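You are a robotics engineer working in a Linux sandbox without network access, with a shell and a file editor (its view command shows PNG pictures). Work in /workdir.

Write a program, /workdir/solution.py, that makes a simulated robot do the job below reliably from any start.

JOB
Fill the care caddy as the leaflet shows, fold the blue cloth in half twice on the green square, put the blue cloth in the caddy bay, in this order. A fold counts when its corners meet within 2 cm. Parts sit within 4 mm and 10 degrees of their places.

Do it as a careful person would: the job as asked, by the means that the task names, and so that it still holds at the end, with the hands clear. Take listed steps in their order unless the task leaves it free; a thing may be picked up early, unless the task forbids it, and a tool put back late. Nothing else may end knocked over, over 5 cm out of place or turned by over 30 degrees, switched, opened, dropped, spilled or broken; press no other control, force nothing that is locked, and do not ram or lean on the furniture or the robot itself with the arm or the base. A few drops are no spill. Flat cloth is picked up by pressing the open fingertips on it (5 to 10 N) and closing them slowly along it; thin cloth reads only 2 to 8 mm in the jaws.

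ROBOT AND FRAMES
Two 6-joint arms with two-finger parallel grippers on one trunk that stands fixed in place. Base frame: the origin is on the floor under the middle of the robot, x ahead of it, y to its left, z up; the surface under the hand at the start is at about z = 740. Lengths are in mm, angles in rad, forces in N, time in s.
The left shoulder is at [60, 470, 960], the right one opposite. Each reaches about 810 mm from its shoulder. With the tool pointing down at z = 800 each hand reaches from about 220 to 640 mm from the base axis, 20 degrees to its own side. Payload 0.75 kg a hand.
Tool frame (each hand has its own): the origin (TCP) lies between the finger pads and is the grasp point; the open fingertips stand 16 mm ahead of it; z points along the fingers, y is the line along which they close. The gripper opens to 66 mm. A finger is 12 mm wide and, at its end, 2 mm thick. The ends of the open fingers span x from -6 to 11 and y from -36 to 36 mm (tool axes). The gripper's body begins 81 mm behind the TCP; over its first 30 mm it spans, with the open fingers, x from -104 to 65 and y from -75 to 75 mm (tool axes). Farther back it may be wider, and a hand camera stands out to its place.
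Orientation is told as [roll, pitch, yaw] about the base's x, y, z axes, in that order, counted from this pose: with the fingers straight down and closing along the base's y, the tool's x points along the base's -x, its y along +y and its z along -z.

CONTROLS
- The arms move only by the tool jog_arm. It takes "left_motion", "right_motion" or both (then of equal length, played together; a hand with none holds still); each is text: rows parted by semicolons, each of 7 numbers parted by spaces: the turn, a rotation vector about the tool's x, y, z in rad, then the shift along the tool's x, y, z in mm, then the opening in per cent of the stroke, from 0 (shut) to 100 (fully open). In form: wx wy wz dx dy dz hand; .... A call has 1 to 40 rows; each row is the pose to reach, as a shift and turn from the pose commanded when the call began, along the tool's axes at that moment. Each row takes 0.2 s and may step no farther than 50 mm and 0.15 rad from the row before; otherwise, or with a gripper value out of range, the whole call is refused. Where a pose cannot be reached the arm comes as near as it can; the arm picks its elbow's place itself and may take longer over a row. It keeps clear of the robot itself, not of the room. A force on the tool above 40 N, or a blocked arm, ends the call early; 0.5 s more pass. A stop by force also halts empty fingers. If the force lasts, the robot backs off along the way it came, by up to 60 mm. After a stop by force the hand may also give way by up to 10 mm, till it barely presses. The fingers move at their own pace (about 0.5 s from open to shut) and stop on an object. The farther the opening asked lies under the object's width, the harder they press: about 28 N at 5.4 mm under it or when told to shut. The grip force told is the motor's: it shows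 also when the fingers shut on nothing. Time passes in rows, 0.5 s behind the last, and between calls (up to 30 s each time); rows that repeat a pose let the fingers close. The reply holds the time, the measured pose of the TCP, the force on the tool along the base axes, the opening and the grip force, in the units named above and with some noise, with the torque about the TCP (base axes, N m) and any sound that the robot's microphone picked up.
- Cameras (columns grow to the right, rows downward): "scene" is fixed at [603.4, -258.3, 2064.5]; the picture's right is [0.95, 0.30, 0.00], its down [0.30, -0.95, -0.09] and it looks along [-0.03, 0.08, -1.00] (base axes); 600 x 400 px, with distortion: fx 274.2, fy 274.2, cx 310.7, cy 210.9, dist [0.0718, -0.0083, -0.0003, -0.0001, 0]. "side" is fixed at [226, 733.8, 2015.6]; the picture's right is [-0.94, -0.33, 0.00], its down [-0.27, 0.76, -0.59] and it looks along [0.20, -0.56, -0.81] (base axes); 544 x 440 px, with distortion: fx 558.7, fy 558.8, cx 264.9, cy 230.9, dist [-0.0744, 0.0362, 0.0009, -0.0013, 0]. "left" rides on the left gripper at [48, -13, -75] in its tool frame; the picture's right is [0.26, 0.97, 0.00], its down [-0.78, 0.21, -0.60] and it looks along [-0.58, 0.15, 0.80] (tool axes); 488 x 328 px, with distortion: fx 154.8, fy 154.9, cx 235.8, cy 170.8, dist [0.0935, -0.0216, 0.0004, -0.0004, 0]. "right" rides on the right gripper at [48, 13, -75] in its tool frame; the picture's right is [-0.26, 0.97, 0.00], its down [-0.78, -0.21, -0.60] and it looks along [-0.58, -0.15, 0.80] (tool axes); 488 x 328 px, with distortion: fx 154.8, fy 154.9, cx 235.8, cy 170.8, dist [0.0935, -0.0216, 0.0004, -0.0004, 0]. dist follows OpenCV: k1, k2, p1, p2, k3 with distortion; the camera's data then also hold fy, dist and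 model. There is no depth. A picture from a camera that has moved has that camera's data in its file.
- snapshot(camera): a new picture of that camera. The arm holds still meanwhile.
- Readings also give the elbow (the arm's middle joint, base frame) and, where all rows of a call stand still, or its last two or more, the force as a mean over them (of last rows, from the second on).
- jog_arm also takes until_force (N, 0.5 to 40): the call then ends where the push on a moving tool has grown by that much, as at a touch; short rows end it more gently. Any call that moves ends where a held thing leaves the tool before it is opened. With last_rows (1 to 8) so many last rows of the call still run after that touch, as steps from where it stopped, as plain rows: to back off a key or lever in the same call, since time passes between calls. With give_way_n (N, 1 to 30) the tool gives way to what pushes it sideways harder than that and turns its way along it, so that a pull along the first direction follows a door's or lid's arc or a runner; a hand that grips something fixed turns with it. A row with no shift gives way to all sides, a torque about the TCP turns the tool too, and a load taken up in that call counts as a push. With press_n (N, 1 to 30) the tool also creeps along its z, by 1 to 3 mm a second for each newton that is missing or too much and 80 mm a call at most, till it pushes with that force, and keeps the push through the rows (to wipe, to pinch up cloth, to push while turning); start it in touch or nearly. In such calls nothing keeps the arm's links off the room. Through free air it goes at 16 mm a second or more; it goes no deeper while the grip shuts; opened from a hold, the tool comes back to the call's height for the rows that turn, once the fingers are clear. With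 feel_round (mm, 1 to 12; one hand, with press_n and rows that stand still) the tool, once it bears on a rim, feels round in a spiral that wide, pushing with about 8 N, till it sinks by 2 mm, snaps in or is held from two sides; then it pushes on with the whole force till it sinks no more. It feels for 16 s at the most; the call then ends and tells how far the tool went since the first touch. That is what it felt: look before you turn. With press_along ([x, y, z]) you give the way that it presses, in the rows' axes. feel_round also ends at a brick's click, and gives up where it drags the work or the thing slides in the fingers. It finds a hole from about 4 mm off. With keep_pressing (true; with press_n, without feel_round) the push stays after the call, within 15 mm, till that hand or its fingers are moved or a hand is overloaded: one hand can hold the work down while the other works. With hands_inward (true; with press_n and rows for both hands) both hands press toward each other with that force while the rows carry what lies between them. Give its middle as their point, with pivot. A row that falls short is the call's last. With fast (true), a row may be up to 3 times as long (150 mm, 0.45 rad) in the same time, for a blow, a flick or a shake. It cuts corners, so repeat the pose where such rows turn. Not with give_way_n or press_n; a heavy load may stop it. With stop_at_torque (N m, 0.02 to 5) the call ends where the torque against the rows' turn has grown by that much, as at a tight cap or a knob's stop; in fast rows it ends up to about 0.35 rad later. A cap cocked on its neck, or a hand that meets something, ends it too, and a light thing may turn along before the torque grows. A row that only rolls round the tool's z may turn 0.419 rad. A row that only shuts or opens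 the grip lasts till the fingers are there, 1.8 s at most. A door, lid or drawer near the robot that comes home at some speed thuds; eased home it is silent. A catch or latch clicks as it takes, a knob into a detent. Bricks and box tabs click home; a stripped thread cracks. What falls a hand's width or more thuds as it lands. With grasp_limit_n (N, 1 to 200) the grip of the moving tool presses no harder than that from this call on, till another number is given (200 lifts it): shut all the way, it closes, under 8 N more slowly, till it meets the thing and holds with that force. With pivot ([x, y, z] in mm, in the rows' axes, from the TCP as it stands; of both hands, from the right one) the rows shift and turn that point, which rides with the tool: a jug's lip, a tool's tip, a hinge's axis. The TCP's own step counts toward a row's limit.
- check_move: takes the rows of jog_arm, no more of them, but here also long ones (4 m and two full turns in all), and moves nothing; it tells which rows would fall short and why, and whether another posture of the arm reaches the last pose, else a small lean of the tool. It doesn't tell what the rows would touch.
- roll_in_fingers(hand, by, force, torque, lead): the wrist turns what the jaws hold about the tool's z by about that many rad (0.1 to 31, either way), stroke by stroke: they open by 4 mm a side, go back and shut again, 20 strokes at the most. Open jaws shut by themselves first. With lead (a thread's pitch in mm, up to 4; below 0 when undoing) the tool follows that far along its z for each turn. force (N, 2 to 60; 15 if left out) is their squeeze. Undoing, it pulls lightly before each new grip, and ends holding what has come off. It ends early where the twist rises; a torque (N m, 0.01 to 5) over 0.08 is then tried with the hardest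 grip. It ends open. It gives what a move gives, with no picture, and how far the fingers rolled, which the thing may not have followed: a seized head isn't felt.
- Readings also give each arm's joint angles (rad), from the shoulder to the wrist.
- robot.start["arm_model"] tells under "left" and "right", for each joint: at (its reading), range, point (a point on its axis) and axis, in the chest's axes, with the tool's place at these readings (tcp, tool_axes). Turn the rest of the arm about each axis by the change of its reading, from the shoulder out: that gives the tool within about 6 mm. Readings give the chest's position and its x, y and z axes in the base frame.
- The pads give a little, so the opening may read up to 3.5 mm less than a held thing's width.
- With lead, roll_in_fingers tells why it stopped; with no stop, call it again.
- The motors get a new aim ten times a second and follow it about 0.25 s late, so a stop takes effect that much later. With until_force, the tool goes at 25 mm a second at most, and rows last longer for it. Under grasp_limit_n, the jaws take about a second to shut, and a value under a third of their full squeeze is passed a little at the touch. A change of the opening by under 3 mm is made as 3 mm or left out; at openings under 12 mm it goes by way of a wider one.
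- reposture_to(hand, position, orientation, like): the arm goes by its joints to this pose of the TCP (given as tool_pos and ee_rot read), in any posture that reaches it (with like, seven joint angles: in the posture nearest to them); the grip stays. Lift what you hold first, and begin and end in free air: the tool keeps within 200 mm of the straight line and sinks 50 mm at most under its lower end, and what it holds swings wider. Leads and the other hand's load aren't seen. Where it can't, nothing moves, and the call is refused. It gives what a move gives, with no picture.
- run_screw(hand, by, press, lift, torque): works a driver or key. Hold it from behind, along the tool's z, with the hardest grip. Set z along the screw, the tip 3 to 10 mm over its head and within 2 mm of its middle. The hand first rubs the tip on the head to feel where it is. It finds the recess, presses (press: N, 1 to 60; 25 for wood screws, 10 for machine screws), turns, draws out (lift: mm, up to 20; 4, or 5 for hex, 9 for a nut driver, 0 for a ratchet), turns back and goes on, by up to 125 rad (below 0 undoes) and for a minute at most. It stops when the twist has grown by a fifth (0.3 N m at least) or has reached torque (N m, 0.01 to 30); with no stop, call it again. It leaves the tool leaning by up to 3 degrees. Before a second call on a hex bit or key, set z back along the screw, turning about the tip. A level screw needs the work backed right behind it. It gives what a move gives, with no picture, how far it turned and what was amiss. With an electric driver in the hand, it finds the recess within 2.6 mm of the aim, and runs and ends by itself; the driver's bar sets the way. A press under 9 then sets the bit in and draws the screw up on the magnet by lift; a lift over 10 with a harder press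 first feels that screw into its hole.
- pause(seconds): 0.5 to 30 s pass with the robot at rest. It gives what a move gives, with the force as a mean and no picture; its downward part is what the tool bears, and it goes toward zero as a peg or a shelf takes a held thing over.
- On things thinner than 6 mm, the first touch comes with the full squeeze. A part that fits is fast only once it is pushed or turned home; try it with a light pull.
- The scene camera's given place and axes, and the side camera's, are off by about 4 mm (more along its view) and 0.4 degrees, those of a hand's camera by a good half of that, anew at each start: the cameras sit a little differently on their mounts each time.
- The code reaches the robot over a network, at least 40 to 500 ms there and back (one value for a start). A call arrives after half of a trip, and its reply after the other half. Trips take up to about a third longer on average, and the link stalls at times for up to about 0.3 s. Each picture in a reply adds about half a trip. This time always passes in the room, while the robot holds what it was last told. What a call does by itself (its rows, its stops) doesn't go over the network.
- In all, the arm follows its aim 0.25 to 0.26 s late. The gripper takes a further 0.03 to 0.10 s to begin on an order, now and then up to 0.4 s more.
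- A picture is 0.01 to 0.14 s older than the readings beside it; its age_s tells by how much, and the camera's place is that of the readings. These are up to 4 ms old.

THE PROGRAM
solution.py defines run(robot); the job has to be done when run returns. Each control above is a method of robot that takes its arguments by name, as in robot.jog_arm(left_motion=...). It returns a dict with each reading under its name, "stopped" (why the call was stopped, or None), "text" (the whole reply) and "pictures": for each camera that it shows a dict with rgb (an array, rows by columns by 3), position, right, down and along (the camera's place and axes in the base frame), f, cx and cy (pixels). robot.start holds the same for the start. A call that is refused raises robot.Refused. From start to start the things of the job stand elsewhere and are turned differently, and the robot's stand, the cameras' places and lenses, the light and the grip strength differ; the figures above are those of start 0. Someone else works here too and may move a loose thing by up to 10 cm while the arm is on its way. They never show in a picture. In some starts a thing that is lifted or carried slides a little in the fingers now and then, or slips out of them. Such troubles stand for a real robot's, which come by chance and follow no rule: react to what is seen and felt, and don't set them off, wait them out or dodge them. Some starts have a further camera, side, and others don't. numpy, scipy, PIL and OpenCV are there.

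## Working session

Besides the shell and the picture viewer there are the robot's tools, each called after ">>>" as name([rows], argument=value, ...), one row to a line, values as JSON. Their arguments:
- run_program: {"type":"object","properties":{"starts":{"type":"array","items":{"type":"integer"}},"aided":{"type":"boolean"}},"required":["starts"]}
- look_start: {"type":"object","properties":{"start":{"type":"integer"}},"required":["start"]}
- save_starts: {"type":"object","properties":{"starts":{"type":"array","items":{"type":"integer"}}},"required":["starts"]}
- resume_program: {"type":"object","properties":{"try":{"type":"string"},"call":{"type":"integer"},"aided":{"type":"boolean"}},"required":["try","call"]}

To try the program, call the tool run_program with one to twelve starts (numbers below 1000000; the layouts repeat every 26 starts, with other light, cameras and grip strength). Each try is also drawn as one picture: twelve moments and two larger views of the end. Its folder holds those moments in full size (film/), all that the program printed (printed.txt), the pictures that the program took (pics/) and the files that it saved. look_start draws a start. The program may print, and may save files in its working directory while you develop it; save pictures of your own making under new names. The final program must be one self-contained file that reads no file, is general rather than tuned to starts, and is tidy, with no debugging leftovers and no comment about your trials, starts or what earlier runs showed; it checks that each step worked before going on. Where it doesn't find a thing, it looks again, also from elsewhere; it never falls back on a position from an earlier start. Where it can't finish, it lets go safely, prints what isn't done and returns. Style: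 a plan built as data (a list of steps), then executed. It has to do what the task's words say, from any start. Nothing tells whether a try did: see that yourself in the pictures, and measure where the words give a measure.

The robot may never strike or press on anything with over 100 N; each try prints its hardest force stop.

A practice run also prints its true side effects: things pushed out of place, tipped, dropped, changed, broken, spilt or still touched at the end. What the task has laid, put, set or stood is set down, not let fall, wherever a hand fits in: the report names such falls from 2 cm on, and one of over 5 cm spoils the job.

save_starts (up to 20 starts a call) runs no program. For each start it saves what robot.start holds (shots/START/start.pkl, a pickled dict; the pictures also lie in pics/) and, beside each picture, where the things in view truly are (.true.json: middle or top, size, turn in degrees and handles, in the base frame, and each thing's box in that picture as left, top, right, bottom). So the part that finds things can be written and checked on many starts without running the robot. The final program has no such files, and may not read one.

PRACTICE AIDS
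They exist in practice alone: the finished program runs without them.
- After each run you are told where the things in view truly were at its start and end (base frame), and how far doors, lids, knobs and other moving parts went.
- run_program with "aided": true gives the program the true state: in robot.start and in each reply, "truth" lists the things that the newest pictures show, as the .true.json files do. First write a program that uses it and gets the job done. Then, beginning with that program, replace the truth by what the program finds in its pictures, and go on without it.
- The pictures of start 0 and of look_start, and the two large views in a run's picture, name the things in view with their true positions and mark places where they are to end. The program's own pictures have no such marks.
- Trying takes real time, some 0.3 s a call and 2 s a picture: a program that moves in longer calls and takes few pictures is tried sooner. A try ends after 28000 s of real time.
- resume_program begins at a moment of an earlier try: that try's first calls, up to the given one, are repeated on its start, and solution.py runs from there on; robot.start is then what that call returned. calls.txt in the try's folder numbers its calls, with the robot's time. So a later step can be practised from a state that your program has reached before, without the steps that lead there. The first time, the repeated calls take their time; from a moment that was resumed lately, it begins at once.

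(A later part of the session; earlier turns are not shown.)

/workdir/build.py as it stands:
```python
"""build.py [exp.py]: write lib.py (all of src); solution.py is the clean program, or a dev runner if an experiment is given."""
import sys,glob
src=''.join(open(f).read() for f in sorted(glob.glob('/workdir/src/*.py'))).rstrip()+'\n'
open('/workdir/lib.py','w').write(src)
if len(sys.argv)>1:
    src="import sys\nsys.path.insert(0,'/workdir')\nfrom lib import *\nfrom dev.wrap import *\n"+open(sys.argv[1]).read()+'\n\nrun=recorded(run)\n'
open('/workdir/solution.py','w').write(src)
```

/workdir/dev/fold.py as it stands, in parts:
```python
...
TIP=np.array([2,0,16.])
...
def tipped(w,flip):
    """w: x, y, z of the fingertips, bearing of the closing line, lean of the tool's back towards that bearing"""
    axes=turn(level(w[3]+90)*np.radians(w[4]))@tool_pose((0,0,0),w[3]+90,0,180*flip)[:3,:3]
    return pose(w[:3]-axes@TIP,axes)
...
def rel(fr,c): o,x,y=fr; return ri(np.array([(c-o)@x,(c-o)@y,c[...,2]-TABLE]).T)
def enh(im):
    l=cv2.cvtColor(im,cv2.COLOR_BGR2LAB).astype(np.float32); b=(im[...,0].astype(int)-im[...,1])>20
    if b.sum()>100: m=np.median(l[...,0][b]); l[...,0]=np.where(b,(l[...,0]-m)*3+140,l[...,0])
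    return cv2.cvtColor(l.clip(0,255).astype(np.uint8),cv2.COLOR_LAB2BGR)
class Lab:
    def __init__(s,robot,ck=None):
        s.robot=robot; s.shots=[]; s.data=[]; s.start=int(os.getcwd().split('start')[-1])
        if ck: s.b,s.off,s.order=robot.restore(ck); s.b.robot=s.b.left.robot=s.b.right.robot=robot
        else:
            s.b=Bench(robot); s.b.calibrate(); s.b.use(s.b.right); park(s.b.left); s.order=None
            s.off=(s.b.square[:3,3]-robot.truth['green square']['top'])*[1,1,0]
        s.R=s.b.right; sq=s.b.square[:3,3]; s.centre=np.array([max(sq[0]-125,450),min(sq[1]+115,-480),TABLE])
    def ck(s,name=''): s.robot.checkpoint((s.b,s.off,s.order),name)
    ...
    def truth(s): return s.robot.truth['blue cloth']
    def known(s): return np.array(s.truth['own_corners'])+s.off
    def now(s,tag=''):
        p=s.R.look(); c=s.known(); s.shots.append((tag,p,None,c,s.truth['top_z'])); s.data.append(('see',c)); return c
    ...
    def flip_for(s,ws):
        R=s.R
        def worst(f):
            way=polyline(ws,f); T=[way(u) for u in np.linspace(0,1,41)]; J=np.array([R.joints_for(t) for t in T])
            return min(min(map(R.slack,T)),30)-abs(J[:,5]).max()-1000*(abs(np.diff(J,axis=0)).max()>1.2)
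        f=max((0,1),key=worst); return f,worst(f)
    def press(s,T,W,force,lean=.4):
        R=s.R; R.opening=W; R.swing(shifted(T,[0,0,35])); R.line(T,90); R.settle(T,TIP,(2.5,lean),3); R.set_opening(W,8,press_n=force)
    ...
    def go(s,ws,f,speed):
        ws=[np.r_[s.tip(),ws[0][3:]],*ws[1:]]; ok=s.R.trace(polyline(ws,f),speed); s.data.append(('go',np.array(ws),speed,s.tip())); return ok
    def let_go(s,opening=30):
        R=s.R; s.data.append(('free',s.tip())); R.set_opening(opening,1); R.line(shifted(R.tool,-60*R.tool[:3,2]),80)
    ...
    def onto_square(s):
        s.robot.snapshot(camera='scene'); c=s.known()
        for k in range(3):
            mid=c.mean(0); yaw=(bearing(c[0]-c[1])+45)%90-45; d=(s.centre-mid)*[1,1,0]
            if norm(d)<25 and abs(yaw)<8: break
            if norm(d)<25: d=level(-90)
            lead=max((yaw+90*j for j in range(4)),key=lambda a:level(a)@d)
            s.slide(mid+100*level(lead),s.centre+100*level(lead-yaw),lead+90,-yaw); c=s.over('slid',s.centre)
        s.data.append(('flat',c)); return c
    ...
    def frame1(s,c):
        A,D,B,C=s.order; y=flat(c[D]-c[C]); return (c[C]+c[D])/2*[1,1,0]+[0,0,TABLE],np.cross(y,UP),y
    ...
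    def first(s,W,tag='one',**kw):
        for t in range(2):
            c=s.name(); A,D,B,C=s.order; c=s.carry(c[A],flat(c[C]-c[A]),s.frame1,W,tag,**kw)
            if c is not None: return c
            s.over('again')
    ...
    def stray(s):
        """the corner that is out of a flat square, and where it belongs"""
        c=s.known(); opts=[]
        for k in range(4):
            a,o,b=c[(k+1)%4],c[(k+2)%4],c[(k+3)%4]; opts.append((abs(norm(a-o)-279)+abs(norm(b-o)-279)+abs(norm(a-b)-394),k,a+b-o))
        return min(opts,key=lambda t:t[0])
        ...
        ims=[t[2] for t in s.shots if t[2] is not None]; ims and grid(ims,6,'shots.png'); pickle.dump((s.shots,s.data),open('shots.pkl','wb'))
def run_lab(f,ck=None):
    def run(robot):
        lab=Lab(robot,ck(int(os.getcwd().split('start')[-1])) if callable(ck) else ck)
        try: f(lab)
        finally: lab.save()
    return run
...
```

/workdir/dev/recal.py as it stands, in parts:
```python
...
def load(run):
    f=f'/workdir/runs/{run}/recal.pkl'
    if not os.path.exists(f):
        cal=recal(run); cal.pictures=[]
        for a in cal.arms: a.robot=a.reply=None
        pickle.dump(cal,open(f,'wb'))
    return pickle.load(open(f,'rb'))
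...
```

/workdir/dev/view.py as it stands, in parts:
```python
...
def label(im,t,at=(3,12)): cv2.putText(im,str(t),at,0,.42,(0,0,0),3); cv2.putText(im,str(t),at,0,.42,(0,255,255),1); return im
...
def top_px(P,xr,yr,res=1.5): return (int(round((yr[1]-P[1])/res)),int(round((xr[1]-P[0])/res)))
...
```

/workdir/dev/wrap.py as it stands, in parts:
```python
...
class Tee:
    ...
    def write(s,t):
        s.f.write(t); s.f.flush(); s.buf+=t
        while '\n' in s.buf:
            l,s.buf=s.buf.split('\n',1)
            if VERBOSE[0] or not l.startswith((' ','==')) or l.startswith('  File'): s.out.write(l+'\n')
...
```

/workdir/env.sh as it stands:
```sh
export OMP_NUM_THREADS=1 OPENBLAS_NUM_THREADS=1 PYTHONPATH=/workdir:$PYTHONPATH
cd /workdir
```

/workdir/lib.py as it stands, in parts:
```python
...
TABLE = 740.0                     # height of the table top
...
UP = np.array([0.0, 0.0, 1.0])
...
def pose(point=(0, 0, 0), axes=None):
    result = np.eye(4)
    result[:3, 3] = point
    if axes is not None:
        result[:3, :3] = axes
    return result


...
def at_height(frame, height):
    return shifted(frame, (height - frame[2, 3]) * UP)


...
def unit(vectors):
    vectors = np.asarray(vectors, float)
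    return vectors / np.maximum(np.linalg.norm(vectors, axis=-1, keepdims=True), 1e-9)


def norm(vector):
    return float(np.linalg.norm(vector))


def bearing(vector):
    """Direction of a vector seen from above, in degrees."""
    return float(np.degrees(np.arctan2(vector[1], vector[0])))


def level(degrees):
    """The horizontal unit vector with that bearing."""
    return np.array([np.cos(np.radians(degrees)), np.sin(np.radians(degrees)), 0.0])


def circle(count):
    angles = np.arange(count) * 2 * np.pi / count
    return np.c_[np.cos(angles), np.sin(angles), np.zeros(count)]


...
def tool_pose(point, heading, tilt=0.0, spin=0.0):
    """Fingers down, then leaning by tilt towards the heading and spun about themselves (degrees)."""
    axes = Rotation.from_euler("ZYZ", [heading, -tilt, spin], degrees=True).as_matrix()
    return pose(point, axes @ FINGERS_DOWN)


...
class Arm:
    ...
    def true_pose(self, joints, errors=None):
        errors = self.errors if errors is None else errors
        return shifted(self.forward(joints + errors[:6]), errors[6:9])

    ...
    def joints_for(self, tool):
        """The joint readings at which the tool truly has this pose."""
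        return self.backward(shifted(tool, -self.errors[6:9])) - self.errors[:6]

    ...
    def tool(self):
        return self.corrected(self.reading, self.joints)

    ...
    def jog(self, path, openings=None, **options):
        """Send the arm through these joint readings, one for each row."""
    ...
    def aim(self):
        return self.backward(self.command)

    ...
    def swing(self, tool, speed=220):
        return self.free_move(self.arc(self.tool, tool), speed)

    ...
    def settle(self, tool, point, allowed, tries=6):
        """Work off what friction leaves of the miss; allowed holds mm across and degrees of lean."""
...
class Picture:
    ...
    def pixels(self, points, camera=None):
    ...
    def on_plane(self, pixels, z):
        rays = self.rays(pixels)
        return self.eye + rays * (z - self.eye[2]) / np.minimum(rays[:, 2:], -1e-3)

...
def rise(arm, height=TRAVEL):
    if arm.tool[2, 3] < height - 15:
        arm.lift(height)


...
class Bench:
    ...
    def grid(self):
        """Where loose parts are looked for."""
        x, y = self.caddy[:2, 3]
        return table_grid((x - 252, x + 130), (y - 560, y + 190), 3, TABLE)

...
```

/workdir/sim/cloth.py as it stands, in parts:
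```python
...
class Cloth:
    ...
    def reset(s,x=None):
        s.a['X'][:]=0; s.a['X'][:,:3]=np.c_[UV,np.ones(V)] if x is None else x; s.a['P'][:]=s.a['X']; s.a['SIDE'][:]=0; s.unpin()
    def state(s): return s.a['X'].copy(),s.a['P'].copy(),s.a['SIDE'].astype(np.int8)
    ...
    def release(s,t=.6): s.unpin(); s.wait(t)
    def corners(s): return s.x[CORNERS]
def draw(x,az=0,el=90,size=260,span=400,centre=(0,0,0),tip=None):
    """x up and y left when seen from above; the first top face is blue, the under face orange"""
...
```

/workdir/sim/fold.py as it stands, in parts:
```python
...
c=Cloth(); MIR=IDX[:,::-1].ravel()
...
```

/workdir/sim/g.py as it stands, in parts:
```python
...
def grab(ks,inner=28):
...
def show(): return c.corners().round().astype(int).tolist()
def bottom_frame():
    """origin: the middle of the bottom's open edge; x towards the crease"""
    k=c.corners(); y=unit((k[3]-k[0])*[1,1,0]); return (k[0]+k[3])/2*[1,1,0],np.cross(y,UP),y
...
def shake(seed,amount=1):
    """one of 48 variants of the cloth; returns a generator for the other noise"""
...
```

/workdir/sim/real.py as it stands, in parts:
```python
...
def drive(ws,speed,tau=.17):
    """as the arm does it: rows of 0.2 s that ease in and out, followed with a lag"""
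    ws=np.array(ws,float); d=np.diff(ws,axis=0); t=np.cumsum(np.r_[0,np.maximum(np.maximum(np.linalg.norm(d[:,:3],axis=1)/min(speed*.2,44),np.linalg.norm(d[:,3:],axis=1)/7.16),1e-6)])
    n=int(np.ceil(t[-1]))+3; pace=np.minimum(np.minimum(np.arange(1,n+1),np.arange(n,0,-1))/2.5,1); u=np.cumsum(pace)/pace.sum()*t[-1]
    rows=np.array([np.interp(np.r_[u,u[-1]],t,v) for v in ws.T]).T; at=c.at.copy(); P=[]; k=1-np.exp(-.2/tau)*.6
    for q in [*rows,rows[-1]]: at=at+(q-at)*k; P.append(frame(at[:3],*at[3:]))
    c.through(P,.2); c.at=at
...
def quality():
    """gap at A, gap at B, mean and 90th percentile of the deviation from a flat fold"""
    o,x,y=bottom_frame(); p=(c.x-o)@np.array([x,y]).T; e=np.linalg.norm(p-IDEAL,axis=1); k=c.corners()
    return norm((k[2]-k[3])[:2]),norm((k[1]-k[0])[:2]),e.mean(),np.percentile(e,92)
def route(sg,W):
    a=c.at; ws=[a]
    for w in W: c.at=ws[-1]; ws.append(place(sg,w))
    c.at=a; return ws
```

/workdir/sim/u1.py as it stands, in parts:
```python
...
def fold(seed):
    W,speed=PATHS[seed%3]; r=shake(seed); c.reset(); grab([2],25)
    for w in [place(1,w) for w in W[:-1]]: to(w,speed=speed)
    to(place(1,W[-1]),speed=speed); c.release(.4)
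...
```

>>> resume_program(try="048_start5", call=61, aided=true)

```text
start 5: the program ran to its end; ended at 192 s after 8 calls; force stops 0; side effects: none; picture: runs/051_start5/film.png
truly, at the start (base frame, mm): grease tub middle [310.0, 216.0, 764.0], turned 100.0 degrees; oil bottle middle [394.0, -87.0, 785.0], turned 147.0 degrees; red nozzle brush middle [308.0, -87.0, 793.0], turned -75.0 degrees; yellow nozzle brush middle [391.0, -194.0, 793.0], turned -64.0 degrees; purple nozzle brush middle [361.0, 33.0, 793.0], turned -57.0 degrees; grease tub lid middle [294.0, 75.0, 746.0], turned 90.0 degrees; oil bottle cap middle [338.0, -228.0, 749.0], turned 133.0 degrees; blue cloth middle [576.0, -182.0, 741.0], its own corners [[425.0, -46.0, 751.0], [438.0, -324.0, 741.0], [720.0, -314.0, 741.0], [704.0, -33.0, 743.0]], 100% lying open; green square top [577.0, -565.0, 740.0], turned 90.0 degrees; caddy bay top [512.0, 50.0, 744.0], turned 90.0 degrees; care caddy middle [512.0, 105.0, 750.0], turned -90.0 degrees
truly, at the end (base frame, mm): grease tub middle [310.0, 216.0, 764.0], turned 100.0 degrees; oil bottle middle [394.0, -87.0, 785.0], turned 147.0 degrees; red nozzle brush middle [308.0, -87.0, 793.0], turned -75.0 degrees; yellow nozzle brush middle [391.0, -194.0, 793.0], turned -64.0 degrees; purple nozzle brush middle [361.0, 33.0, 793.0], turned -57.0 degrees; grease tub lid middle [294.0, 75.0, 746.0], turned 90.0 degrees; oil bottle cap middle [338.0, -228.0, 749.0], turned 133.0 degrees; blue cloth middle [380.0, -465.0, 744.0], its own corners [[332.0, -316.0, 741.0], [314.0, -597.0, 741.0], [287.0, -584.0, 741.0], [332.0, -380.0, 742.0]], 54% lying open; green square top [577.0, -565.0, 740.0], turned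 90.0 degrees; caddy bay top [512.0, 50.0, 744.0], turned 90.0 degrees; seal tin middle [472.0, 667.0, 750.0], turned -78.0 degrees; fuse carton middle [562.0, 663.0, 750.0], turned -96.0 degrees; white spares box right front ear middle [480.0, 770.0, 741.0], turned to -0.0 degrees (shut 90.0, open 0.0); care caddy middle [512.0, 105.0, 750.0], turned -90.0 degrees; filter cartridge middle [652.0, 668.0, 750.0], turned -90.0 degrees
truly, parts that move: white spares box right front ear turns from 90 (shut) to 0 (open) degrees: -0 at the start, -0 to -0 on the way, -0 at the end
calls 8 wall 22 cpu 1
```

```bash
cd /workdir; . ./env.sh; python -c "
from dev.fold import *
import glob
ims=[t[2] for r in sorted(glob.glob('runs/049*/shots.pkl')+glob.glob('runs/05[01]*/shots.pkl')) for t in pickle.load(open(r,'rb'))[0]]
grid(ims,4)"
```

```text
(no output)
```

View /workdir/v/a.png

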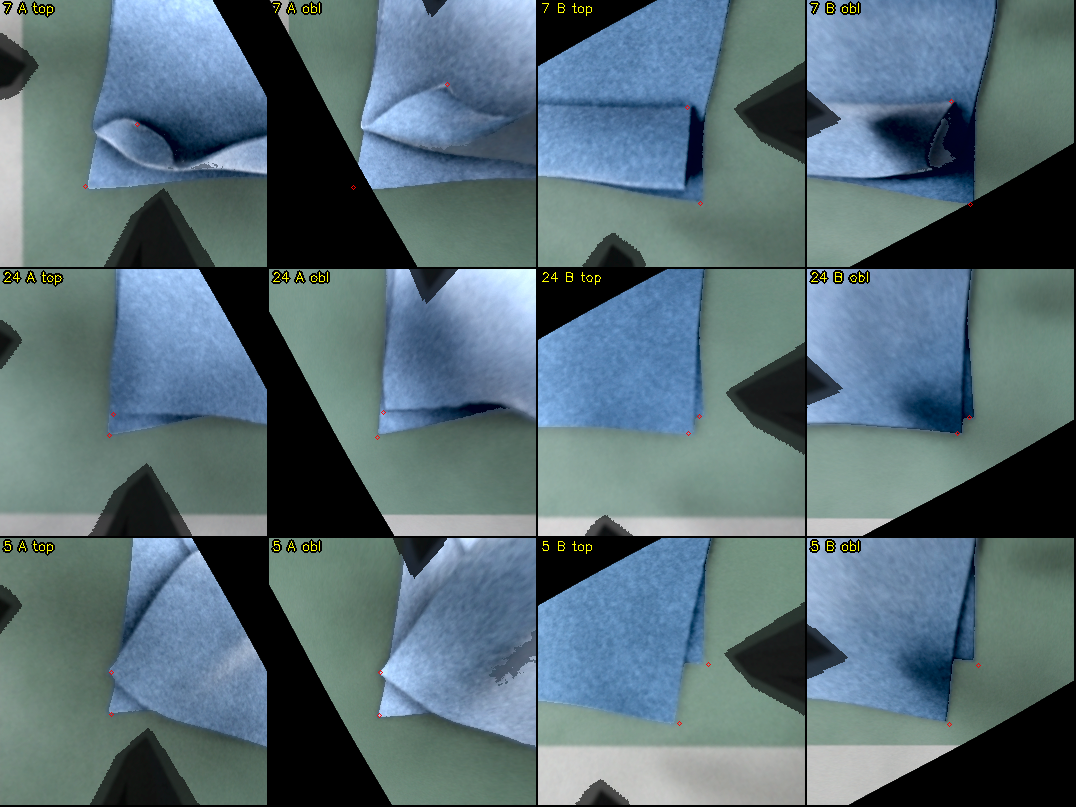

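```bash
cd /workdir; . ./env.sh; cat env.sh; cat > sim/t6.py <<'E'
from sim.real import *
W=np.c_[[[137,-31,50],[-30,-28,84],[-8,38,122],[-4,120,24],[133,21,169],[43,108,67],[13,124,17]],[205,195,170,140,150,140,130],[0]*6+[15]]
ims=[]
for seed in (1,4):
    shake(seed); c.reset(); grab([2],25); a=[];b=[]
    for w in W:
        drive(route(1,[w]),151); a.append(label(draw(c.x,0,90,160,400),str(show()[1]))); T=c.tip.copy(); T[:3,2]*=-1; b.append(draw(c.x,20,30,160,400,(0,0,30),T))
    ims+=a+b
grid(ims,7)
E
DT=.00125 python sim/t6.py
```

```text
export OMP_NUM_THREADS=1 OPENBLAS_NUM_THREADS=1 PYTHONPATH=/workdir:$PYTHONPATH
cd /workdir
```

View /workdir/v/a.png

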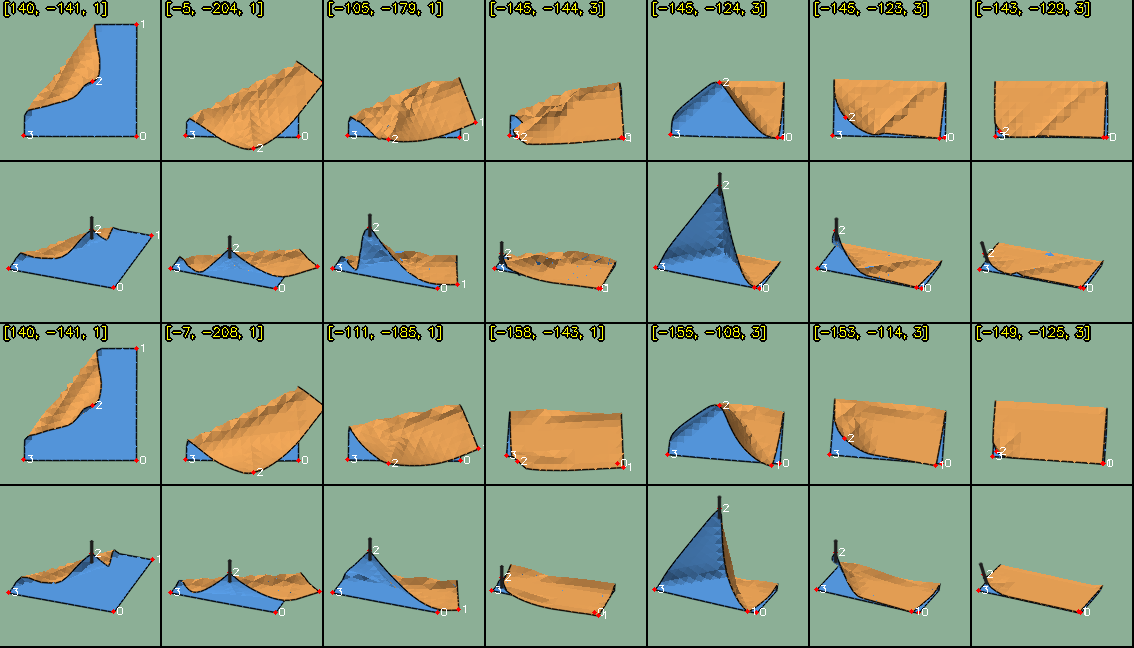

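```bash
cd /workdir; . ./env.sh; cat sim/cma.py; cat sim/o7.py; cat sim/fold.py | head -30; cat > sim/pool4.py <<'E'
from sim.real import *
W0=np.c_[[[134,-35,47],[-30,-25,84],[-10,45,117],[-10,117,23],[130,20,172],[41,106,69],[13,123,17]],[205,195,170,140,150,140,130],[0]*6+[15]].astype(float)
if __name__=='__main__':
  part=int(sys.argv[1]); pool=[]
  for more in (0,15,30,45):
    out=[]
    for seed in range(part*24,part*24+24):
        r=shake(seed); c.reset(); W=W0.copy(); W[1:4,0]-=more; grab([2],int(r.choice([22,25,28]))); W[:,:3]+=r.normal(0,3,(7,3))
        drive(route(1,W[:-1]),155); drive(route(1,W[-1:]),85); c.release(.4); o,x,y=bottom_frame(); k=c.corners(); q=quality()
        out.append('%.0f,%.0f|%.0f,%.0f|%.0f'%(*[(k[a]-k[b])@v for a,b in((2,3),(1,0)) for v in(x,y)],q[3])); pool.append((seed,more,c.state(),q))
    print(more,*out,flush=True)
  pickle.dump(pool,open(f'sim/pool4_{part}.pkl','wb'))
E
export DT=.00125; python sim/pool4.py 0 > v/p0.txt & python sim/pool4.py 1 > v/p1.txt; wait; cat v/p0.txt v/p1.txt
```

```text
import numpy as np,multiprocessing as mp,time
def cma(f,x0,sigma,iters,lam=16,seed=0,show=5,pool=True,report=None,seeded=False):
    """seeded: f(x,seed) with one seed for a whole generation"""
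    rng=np.random.default_rng(seed); n=len(x0); m=np.array(x0,float); mu=lam//2; w=np.log(mu+.5)-np.log(np.arange(1,mu+1)); w/=w.sum(); me=1/(w@w)
    cc=(4+me/n)/(n+4+2*me/n); cs=(me+2)/(n+me+5); c1=2/((n+1.3)**2+me); cm=min(1-c1,2*(me-2+1/me)/((n+2)**2+me)); ds=1+cs+2*max(0,np.sqrt((me-1)/(n+1))-1)
    C=np.eye(n); pc=np.zeros(n); ps=np.zeros(n); chi=np.sqrt(n)*(1-1/(4*n)); P=mp.Pool(2) if pool else None; t=time.time(); hist=[]; ms=[]
    for it in range(iters):
        e,B=np.linalg.eigh(C); D=np.sqrt(e.clip(1e-12)); Z=rng.standard_normal((lam,n)); Z[lam//2:]=-Z[:lam//2] if seeded else Z[lam//2:]; Y=Z*D@B.T; X=m+sigma*Y
        args=[(x,it+1000*seed) if seeded else (x,) for x in X]
        F=np.array(P.starmap(f,args,1) if P else [f(*a) for a in args]); o=np.argsort(F)[:mu]; y=w@Y[o]; m=m+sigma*y; hist.append(np.median(F)); ms.append(m)
        ps=(1-cs)*ps+np.sqrt(cs*(2-cs)*me)*B@(w@Z[o]); pc=(1-cc)*pc+np.sqrt(cc*(2-cc)*me)*y
        C=(1-c1-cm)*C+c1*np.outer(pc,pc)+cm*(Y[o].T*w)@Y[o]; sigma*=np.exp(cs/ds*(np.linalg.norm(ps)/chi-1))
        if seeded: sigma=max(sigma,.3)
        if show and(it%show==show-1): print(f'it {it+1} best {F.min():.1f} median {np.mean(hist[-show:]):.1f} sigma {sigma:.2f} t {time.time()-t:.0f}',flush=True); report and report(np.mean(ms[-8:],0) if seeded else m,X[o[0]])
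    if P: P.close()
    return m
from sim.real import *
import os
FIRST=[([[117,-8,117,200,0],[-4,-36,161,200,0],[12,23,202,190,0],[138,-10,87,170,0],[34,75,113,140,0],[9,123,16,130,15]],109),
([[140,5,87,205,0],[20,-25,95,205,-15],[30,40,140,190,0],[40,112,80,135,0],[18,124,18,128,20]],110),
([[114,-6,102,141,-11],[-35,-29,69,198,-13],[21,34,140,228,4],[33,109,74,127,-20],[13,118,24,131,12]],170)]
if not os.path.exists('sim/pool3.pkl'):
    P=[]
    for seed in range(144):
        W,speed=FIRST[seed//48]; shake(seed); c.reset(); grab([2],25); drive(route(1,W[:-1]),speed); drive(route(1,W[-1:]),85); drive(route(1,W[-1:]),85); c.release(.4); g=quality()
        if g[0]<15 and g[1]<18: P.append((seed,c.state(),g))
    pickle.dump(P,open('sim/pool3.pkl','wb')); print(len(P),[round(p[2][3]) for p in P])
POOL=pickle.load(open('sim/pool3.pkl','rb'))
NAME=sys.argv[1] if len(sys.argv)>1 else 'a'
W0={'a':[[190,70,110],[90,110,130],[10,90,100],[50,50,70]],'b':[[230,30,140],[150,50,190],[50,110,120],[45,45,70]]}[NAME]
def plan(z):
    W=np.array(W0)+[35,30,25]*z[1:13].reshape(-1,3); W[:,2]=W[:,2].clip(25); W=np.r_[W,[[21+4*z[13],21+4*z[14],22]]]
    return np.c_[W,[145,165,195,215,225],[0]*4+[15]],np.clip(110*np.exp(.3*z[0]),70,220)
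def frame2():
    k=c.corners()*[1,1,0]; g=c.x.reshape(N,N,3); u=unit((g[0,4]-g[0,0])*[1,1,0]); return (k[0]+k[1])/2,u,np.cross(u,UP)
def place2(fr,w,ref):
    o,u,v=fr; return np.r_[(o+w[0]*u+w[1]*v)[:2],w[2],near(bearing(u)-w[3],ref),w[4]]
IDEAL2=np.c_[140-abs(UV[:,1]),140-abs(UV[:,0])]
def quality2():
    k=c.corners(); o,u,v=frame2(); e=np.linalg.norm((c.x-o)@np.array([u,v]).T-IDEAL2,axis=1); g=c.x.reshape(N,N,3)
    return np.linalg.norm(k[:,None,:2]-k[None,:,:2],axis=2).max(),norm((g[8,0]-g[8,-1])[:2]),e.mean(),np.percentile(e,92)
def run(z,seed,ims=None,W=None):
    s0,st,_=POOL[seed%len(POOL)]; shake(s0); r=np.random.default_rng(seed); c.restore(st); W,speed=plan(z) if W is None else W; W=np.array(W,float); W[:,:3]+=r.normal(0,2,(len(W),3))
    ims is not None and ims.append(top()); k=c.corners()*[1,1,0]; fr=frame2(); inw=unit(fr[2]-fr[1])
    if not grab_at((k[2]+k[3])/2+inw*r.uniform(27,33),inw): return 14
    ws=[c.at]
    for w in W[:-1]: ws.append(place2(fr,w,ws[-1][3]))
    drive(ws,speed); ims is not None and ims.append(side(az=20)); drive([c.at,place2(frame2(),W[-1],c.at[3])],85); c.release(.5); g=quality2(); ims is not None and ims.append(top('%.0f %.0f %.0f %.0f'%g))
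    return np.sqrt(g[0]+.4*g[1]+g[2]+.4*g[3]+.05*norm(frame2()[0]-fr[0]))
def f(z,it): return np.mean([run(z,it*3+k) for k in range(3)])**2+.03*z@z
def report(z,best):
    pickle.dump(z,open(f'sim/o7{NAME}.pkl','wb')); ims=[]; W,v=plan(z); print(W[:,:3].round().astype(int).tolist(),round(v)); out=[]
    for seed in range(16): run(z,seed,ims if seed<6 else None); out.append('%.0f/%.0f/%.0f'%tuple(np.array(quality2())[[0,1,3]]))
    print(*out,flush=True); grid(ims,6,f'v/o7{NAME}.png',.8)
if __name__=='__main__' and len(sys.argv)>2: cma(f,np.zeros(15),1,int(sys.argv[2]),lam=16,show=15,report=report,seeded=True,pool=False)
"""cloth centred on the origin; the edge y=+140 is folded towards -y"""
import sys; sys.path.insert(0,'/workdir')
from sim.cloth import *
from sim.cma import cma
from lib import turn,pose,FINGERS_DOWN
from dev.view import grid,label
c=Cloth(); MIR=IDX[:,::-1].ravel()
def orient(yaw,roll,side=0):
    """yaw 0: closing along y; roll>0: the back of the tool leans towards -y; side>0: towards -x"""
    return turn(np.radians([roll,-side,0]))@turn([0,0,np.radians(yaw)])@FINGERS_DOWN
def pinch(x,y,yaw,W,roll=0,side=0):
    if not c.pinch(pose([x,y,0],orient(yaw,0)),W,.5): return False
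    c.local=c.local@orient(yaw,0).T@orient(yaw,roll,side); c.at=np.array([x,y,0,yaw,roll,side],float); return True
def go(w,speed=150):
    w=np.array(w,float); t=max(np.linalg.norm(w[:3]-c.at[:3])/speed,np.linalg.norm(w[3:]-c.at[3:])/45,.1); n=int(np.ceil(t/.15))
    c.through([pose(q[:3],orient(*q[3:])) for q in np.linspace(c.at,w,n+1)[1:]],.15); c.at=w
def gaps():
    k=c.corners(); return np.linalg.norm(k[2]-k[1]),np.linalg.norm(k[3]-k[0]),np.linalg.norm(c.x-c.x[MIR],axis=1).mean()
def pic(t='',tip=True,az=0,el=30): return label(draw(c.x,az,el,200,380,(0,0,30 if el<80 else 0),c.tip if tip else None),t)
import zlib
def randomise(z,amount=1):
    r=np.random.default_rng(zlib.crc32(np.asarray(z).tobytes())); n=r.standard_normal(6)*amount
    c.j.set(mu=.43*np.exp(.12*n[0]),mucc=.9*np.exp(.12*n[1])); k=c.j.get('nbend')
    if not hasattr(c,'bk'): c.bk=c.a['BK'][:k].copy()
    c.a['BK'][:k]=c.bk*np.exp(.25*n[2]); return r
def limit(w,most=45):
    w=np.array(w,float); w[2]=max(w[2],7); l=np.hypot(*w[4:]); w[4:]*=min(1,most/max(l,1e-6)); return w
def local_frame(i):
    """level directions of the two edges that leave corner i, inwards"""
    a,b=np.divmod(CORNERS[i],N); x=c.x; sa,sb=(1 if a==0 else -1),(1 if b==0 else -1)
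0 -2,1|-1,1|2 1,2|1,1|2 -5,-0|1,-0|5 9,-12|19,6|19 -9,0|-3,0|8 1,2|21,1|17 2,-1|1,-2|2 -21,-6|141,66|97 1,4|-0,3|4 0,-0|15,0|13 0,-2|9,-2|7 -3,-5|88,12|66 1,3|0,3|3 2,7|-0,7|7 1,3|35,39|3 12,0|53,9|47 1,-1|9,-2|8 2,7|-0,6|6 3,5|-3,3|8 -9,-3|54,5|43 -11,4|-19,4|19 1,5|-1,5|5 0,1|-0,1|2 -8,-3|101,20|73
15 11,3|42,4|29 1,3|1,2|3 -21,2|-23,3|23 13,-10|4,8|9 -22,7|-34,8|33 -3,3|1,3|4 -18,0|-24,0|24 -7,6|128,58|96 1,4|0,3|4 0,2|-1,3|2 3,3|-1,3|3 -3,-5|69,6|57 -3,-9|27,14|23 -5,10|-24,10|23 -15,-18|25,12|28 5,6|36,10|36 8,1|-0,1|6 4,9|-1,9|9 -10,9|-37,10|34 0,-3|99,24|63 -15,9|-35,10|33 9,10|-1,11|17 2,5|-10,5|10 -1,-1|88,18|67
30 14,-39|45,7|41 1,12|-34,13|32 -20,8|-38,8|36 -8,7|5,8|11 -10,-27|19,7|48 -1,-5|92,28|29 -21,1|-35,2|34 -7,-3|133,78|91 7,4|46,31|52 5,8|-23,9|24 -5,2|-11,56|45 -5,-3|62,8|50 -5,-39|48,5|38 -14,-3|53,17|43 -26,-9|31,20|27 -6,8|34,11|36 3,2|-16,3|37 2,10|-23,29|26 -18,-4|-48,50|46 -2,4|20,5|20 -18,15|-48,17|46 10,17|-33,20|32 -13,-8|-33,44|38 -3,2|83,24|60
45 -12,-29|88,13|64 -14,13|-39,14|37 -17,-7|-35,28|34 1,-10|-17,33|27 -3,-40|43,4|60 -7,-1|63,28|7 -4,-6|-27,30|34 1,6|119,58|75 7,-3|-11,43|43 7,-39|68,8|37 -9,-5|-43,54|47 2,-0|49,7|45 7,-14|44,11|37 8,25|-53,34|51 47,4|10,16|36 5,6|34,13|34 35,-2|23,10|36 5,15|-28,22|28 0,1|-52,66|69 5,-9|51,12|45 81,-8|40,5|82 6,19|-37,22|36 1,4|-34,4|36 -6,2|68,21|65
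0 -2,-3|7,-3|6 -2,0|29,1|25 4,1|-1,3|29 -4,-5|34,-2|27 0,1|1,0|1 1,3|31,5|28 0,-3|91,26|18 0,-1|65,7|51 -8,8|-21,8|21 -6,1|6,1|7 1,-1|12,-1|9 5,-3|55,2|44 -3,-1|1,-1|3 0,1|1,0|1 0,-3|1,-3|3 -3,-1|73,10|58 0,1|6,-1|4 1,3|1,2|3 0,-2|-0,-2|2 -6,1|58,9|44 -2,4|-5,3|6 0,1|62,32|29 1,2|-0,2|2 2,0|65,8|52
15 10,-3|33,5|33 8,5|16,6|17 3,7|-25,8|21 -1,-2|25,-1|20 -13,12|-36,13|34 3,7|0,7|12 1,-6|80,24|17 -0,-1|50,4|43 58,8|29,10|39 -8,1|-0,2|8 1,0|-0,0|2 -3,-4|44,0|38 -22,-0|-21,0|22 0,1|1,-0|1 -22,-23|23,2|32 -11,-3|67,9|51 -16,4|-20,4|20 1,3|1,2|2 -20,1|-35,1|34 3,4|39,7|39 -19,8|-34,11|33 0,-1|40,7|49 -9,6|-34,7|31 10,-3|35,21|37
30 57,4|4,12|35 0,-5|0,22|24 -14,-7|-39,32|35 -2,2|7,2|7 36,2|36,3|35 6,8|-1,8|50 -7,-5|73,14|28 9,3|38,5|38 32,8|8,16|54 4,6|2,6|14 2,-9|24,11|22 16,-31|64,8|35 -21,7|-36,8|35 -0,-1|8,-1|6 -11,-16|10,3|35 -10,3|58,12|49 47,4|16,6|35 9,-28|8,11|36 6,-43|66,3|38 2,5|26,7|43 -29,8|-38,8|37 8,-1|56,8|34 -1,-7|-37,26|36 -12,2|35,7|31
45 -7,-10|8,9|36 0,-8|27,30|31 -4,-19|-53,70|60 3,1|0,2|24 -11,-30|65,8|69 9,12|-13,13|19 1,-3|4,6|31 -1,4|28,5|32 -23,-7|4,20|71 -16,-2|-16,36|23 -3,-3|-31,26|32 -5,-15|76,8|47 41,1|49,1|62 0,-15|57,8|35 -9,-11|-33,20|34 -0,5|49,12|42 21,-1|59,7|53 -10,17|-46,20|43 25,-31|75,7|72 0,7|14,9|31 -3,-41|69,8|37 0,-5|54,51|30 -3,-13|-60,59|62 5,3|95,25|32
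```

```bash
cd /workdir; . ./env.sh; head -8 runs/048_start19/full.txt | cut -c1-200; python -c "
import pickle,numpy as np
st,log=pickle.load(open('runs/048_start19/log.pkl','rb'))
for n,kw,r in log[-11:]:
    print(n,len(kw.get('right_motion','').split(';')),{k:v for k,v in kw.items() if 'motion' not in k},r.get('right_tool_pos'),r.get('right_joint angles'),r.get('right_gripper_width'),r.get('right_contact_force'))
"
```

```text
calibrated on 17 pictures; 86% of the left camera's edges fit, 86% of the right camera's edges fit
== checkpoint 47 flat
   [49] None ['right hand out of reach, approached as far as the arm can: row 2 (row 2: joint 2 at its end (1 is at the shoulder); short by 9.0 mm and 0.0 rad)']
   [55] stopped in row 5 (right hand): the held thing left the tool; the commanded pose is now the measured one ['stopped in row 5 (right hand): the held thing left the tool; the commanded pose is now
   one in 36 w 2.0 0.0 slack -5 high [[229, 76, 1], [4, 142, 1], [284, -142, 1], [1, -139, 1]]
Traceback (most recent call last):
  File "/workdir/dev/wrap.py", line 35, in g
    try: f(r)
jog_arm 16 {} [474.5, -508.2, 1061.1] [-0.089, 0.269, 0.0, 1.215, -0.005, 1.758, -0.14] 65.9 [2.1, -0.6, -6.2]
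snapshot 1 {'camera': 'right'} None None None None
jog_arm 22 {} [649.3, -380.9, 803.0] [0.155, 1.225, 0.0, 0.354, -0.016, 1.595, -2.155] 44.1 [3.9, 0.8, 1.4]
jog_arm 5 {} [650.5, -380.7, 802.4] [0.155, 1.229, 0.0, 0.351, -0.016, 1.59, -2.155] 44.1 [-14.8, -2.2, 1.6]
jog_arm 1 {} [646.6, -381.2, 795.8] [0.155, 1.22, 0.0, 0.389, -0.016, 1.576, -2.155] 44.1 [5.5, 1.3, -0.6]
jog_arm 1 {} [648.3, -379.6, 796.5] [0.155, 1.223, 0.0, 0.38, -0.007, 1.573, -2.164] 44.1 [-12.3, -1.3, 0.1]
jog_arm 1 {} [649.0, -380.5, 798.5] [0.152, 1.225, 0.0, 0.368, -0.003, 1.581, -2.164] 44.1 [-16.9, -1.4, -0.4]
jog_arm 8 {'press_n': 7} [649.3, -380.7, 777.4] [0.152, 1.236, 0.0, 0.417, -0.003, 1.517, -2.162] 44.1 [-12.6, -2.5, 3.4]
jog_arm 10 {'press_n': 7} [634.8, -388.6, 757.1] [0.14, 1.093, 0.0, 0.778, 0.0, 1.271, -2.178] 2.0 [11.6, 3.3, 13.5]
jog_arm 35 {} [555.6, -466.9, 780.2] [0.003, 0.75, 0.0, 1.379, 0.007, 1.045, -2.1] 0.0 [-4.8, -0.1, 0.0]
snapshot 1 {'camera': 'right'} None None None None
```

```bash
cd /workdir; . ./env.sh; python - <<'E'
import re
s=open('dev/fold.py').read()
s=s.replace("max(sq[0]-125,450),min(sq[1]+115,-480)","max(sq[0]-142,450),min(sq[1]+135,-470)")
s=s.replace("if norm(d)<25 and abs(yaw)<8: break\n            if norm(d)<25: d=level(-90)","if abs(d[0])<12 and abs(d[1])<25 and abs(yaw)<6: break\n            if norm(d)<12: d=level(-90)")
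s=s.replace("for k in range(3):\n            mid=c.mean(0)","for k in range(4):\n            mid=c.mean(0)")
s=s.replace("def run_lab(","""def top_view(s,p,q,c,tag,half=70,res=.6):
    xr,yr=(q[0]-half,q[0]+half),(q[1]-half,q[1]+half); im=enh(top(p,xr,yr,res,TABLE+2))
    for v in c: cv2.circle(im,top_px(p.on_plane(p.pixels(v),TABLE+2)[0],xr,yr,res),2,(0,0,255),1)
    s.shots[-1]=(tag,p,label(im,f'{s.start} {tag}'),c,s.truth['top_z'])
def close(s,q,inw,tag,h=42):
    R=s.R; T=tool_pose(np.r_[(q-inw*(48*h/91+12))[:2],TABLE+h+16],bearing(inw)+12); R.opening=66
    if norm((R.tool[:3,3]-T[:3,3])[:2])>40: rise(R,820); R.swing(at_height(T,820))
    R.swing(T); c=s.now(tag); top_view(s,s.shots[-1][1],q+30*inw,c,tag); return c
def whole(s,tag,at=None,depth=140):
    R=s.R; at=s.known().mean(0) if at is None else at; R.opening=66; rise(R,830); R.swing(tool_pose([at[0]-depth/2+5,at[1]-8,935+depth/4],0,-22,10)); c=s.now(tag)
    top_view(s,s.shots[-1][1],at+[30,0,0],c,tag,175,1.5); return c
def pinch(s,c,inw,f,inner=34,outer=-10,thick=1.5,force=7):
    R=s.R; W=inner-outer; pin=np.r_[(c+inner*inw)[:2],TABLE+8+thick]
    def at(w,pin):
        tilt=min(np.degrees(np.arctan2(thick,w)),22); return tipped(np.r_[pin-(inw*np.cos(np.radians(tilt))+UP*np.sin(np.radians(tilt)))*w/2,bearing(inw),-tilt],f)
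    T=at(W,pin); s.press(T,W,force); S=R.command; t=np.arange(1,11)/10; s.info='in %.0f'%((s.tip()-c)@inw+W/2)
    B=R.true_pose(R.aim()); rows=[]
    for u in t:
        G=at(W*(1-min(1,u+.1)),pin+inw*W/2*.15*u); rows.append(R.joints_for(pose(B[:3,3]+G[:3,3]-T[:3,3],G[:3,:3]@T[:3,:3].T@B[:3,:3])))
    R.jog(rows,W*(1-t),press_n=force); s.data.append(('take',s.tip(),inw,R.width)); s.w=R.width; s.lean=-min(np.degrees(np.arctan2(thick,.01)),22); return R.width>.8
def relay(s,k,j,frame,W,tag,end=(15,-16,17),thick=0,speed=110,inner=34,outer=-10):
    '''lay corner k on corner j; frame(c): origin in the bottom corner, x and y along its edges'''
    R=s.R; c=s.known(); c0=c[k].mean(0); fr=frame(c); o,x,y=fr; inw=unit(x+y); b=bearing(inw)
    ws=[np.r_[c0+inner*inw,b,0]]+[np.r_[(o+w[0]*x+w[1]*y)[:2],TABLE+w[2],b,0] for w in W]
    last=lambda o:np.r_[(o+end[0]*x+end[1]*y)[:2],TABLE+end[2],b,-15]
    f,sl=s.flip_for(ws+[last(o)]); before=rel(fr,c0)
    if not pinch(s,c0,inw,f,inner,outer,thick): print(tag,before,'EMPTY'); s.let_go(40); close(s,o,inw,tag); return
    ws[0][4]=s.lean; s.go(ws,f,speed); c=s.now(tag+' high'); moved=rel(fr,c[j].mean(0)); high=rel(fr,c[k].mean(0)-s.tip()+o)
    e=last(frame(c)[0]); s.go([ws[-1],e],f,85); c=s.now(tag+' low'); fr2=frame(c); R.settle(tipped(last(fr2[0]),f),TIP,(2,3),3)
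    tip=s.tip(); s.let_go(); c=close(s,fr2[0],inw,tag); fr3=frame(c)
    print(tag,before,s.info,'w',s.w,'bottom',moved,rel(fr,fr2[0])[:2],rel(fr,fr3[0])[:2],'held',high,'tip',rel(fr3,tip),'->',rel(fr3,c[k].mean(0)))
def run_lab(""",1)
open('dev/fold.py','w').write(s)
E
cat > exp/fold6.py <<'E'
from dev.fold import *
W1=np.c_[[[137,-31,50],[-30,-28,84],[-8,38,122],[-4,120,24],[133,21,169],[43,108,67],[13,124,17]],[205,195,170,140,150,140,130],[0]*6+[15]].tolist()
HIGH=[[70,50,90],[120,100,160],[43,34,69]]; LOW=[[45,45,50],[40,34,60]]
def main(s):
    s.onto_square(); s.ck('flat')
    s.first(W1,'one',speed=151); A,D,B,C=s.order
    def frame(j,sg):
        def f(c): o,x,y=s.frame1(c); return c[j]*[1,1,0]+[0,0,TABLE],x,sg*y
        return f
    fa,fb=frame(D,-1),frame(C,1)
    for n,f in(('A',fa),('B',fb)): o,x,y=f(s.known()); close(s,o,unit(x+y),'c'+n)
    s.ck('one'); last=None
    for t in range(5):
        c=s.known(); ea,eb=rel(fa(c),c[A]),rel(fb(c),c[B]); print('  state',ea,eb,s.truth['top_z']-TABLE)
        if max(norm(ea),norm(eb))>70: break
        n='B' if t%2==0 else 'A'; k,j,f,e=(A,D,fa,ea) if n=='A' else (B,C,fb,eb); high=norm(e)>18 or t<2
        relay(s,[k],[j],f,HIGH if high else LOW,'c'+n+('h' if high else 'l'),end=(15,16,17),thick=1.5 if e[0]<-22 else 0); whole(s,'whole'); s.ck('r')
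        print('   now',rel(fa(s.known()),s.known()[A]),rel(fb(s.known()),s.known()[B]),s.truth['top_z']-TABLE)
run=run_lab(main)
E
python build.py exp/fold6.py
```

```text
(no output)
```

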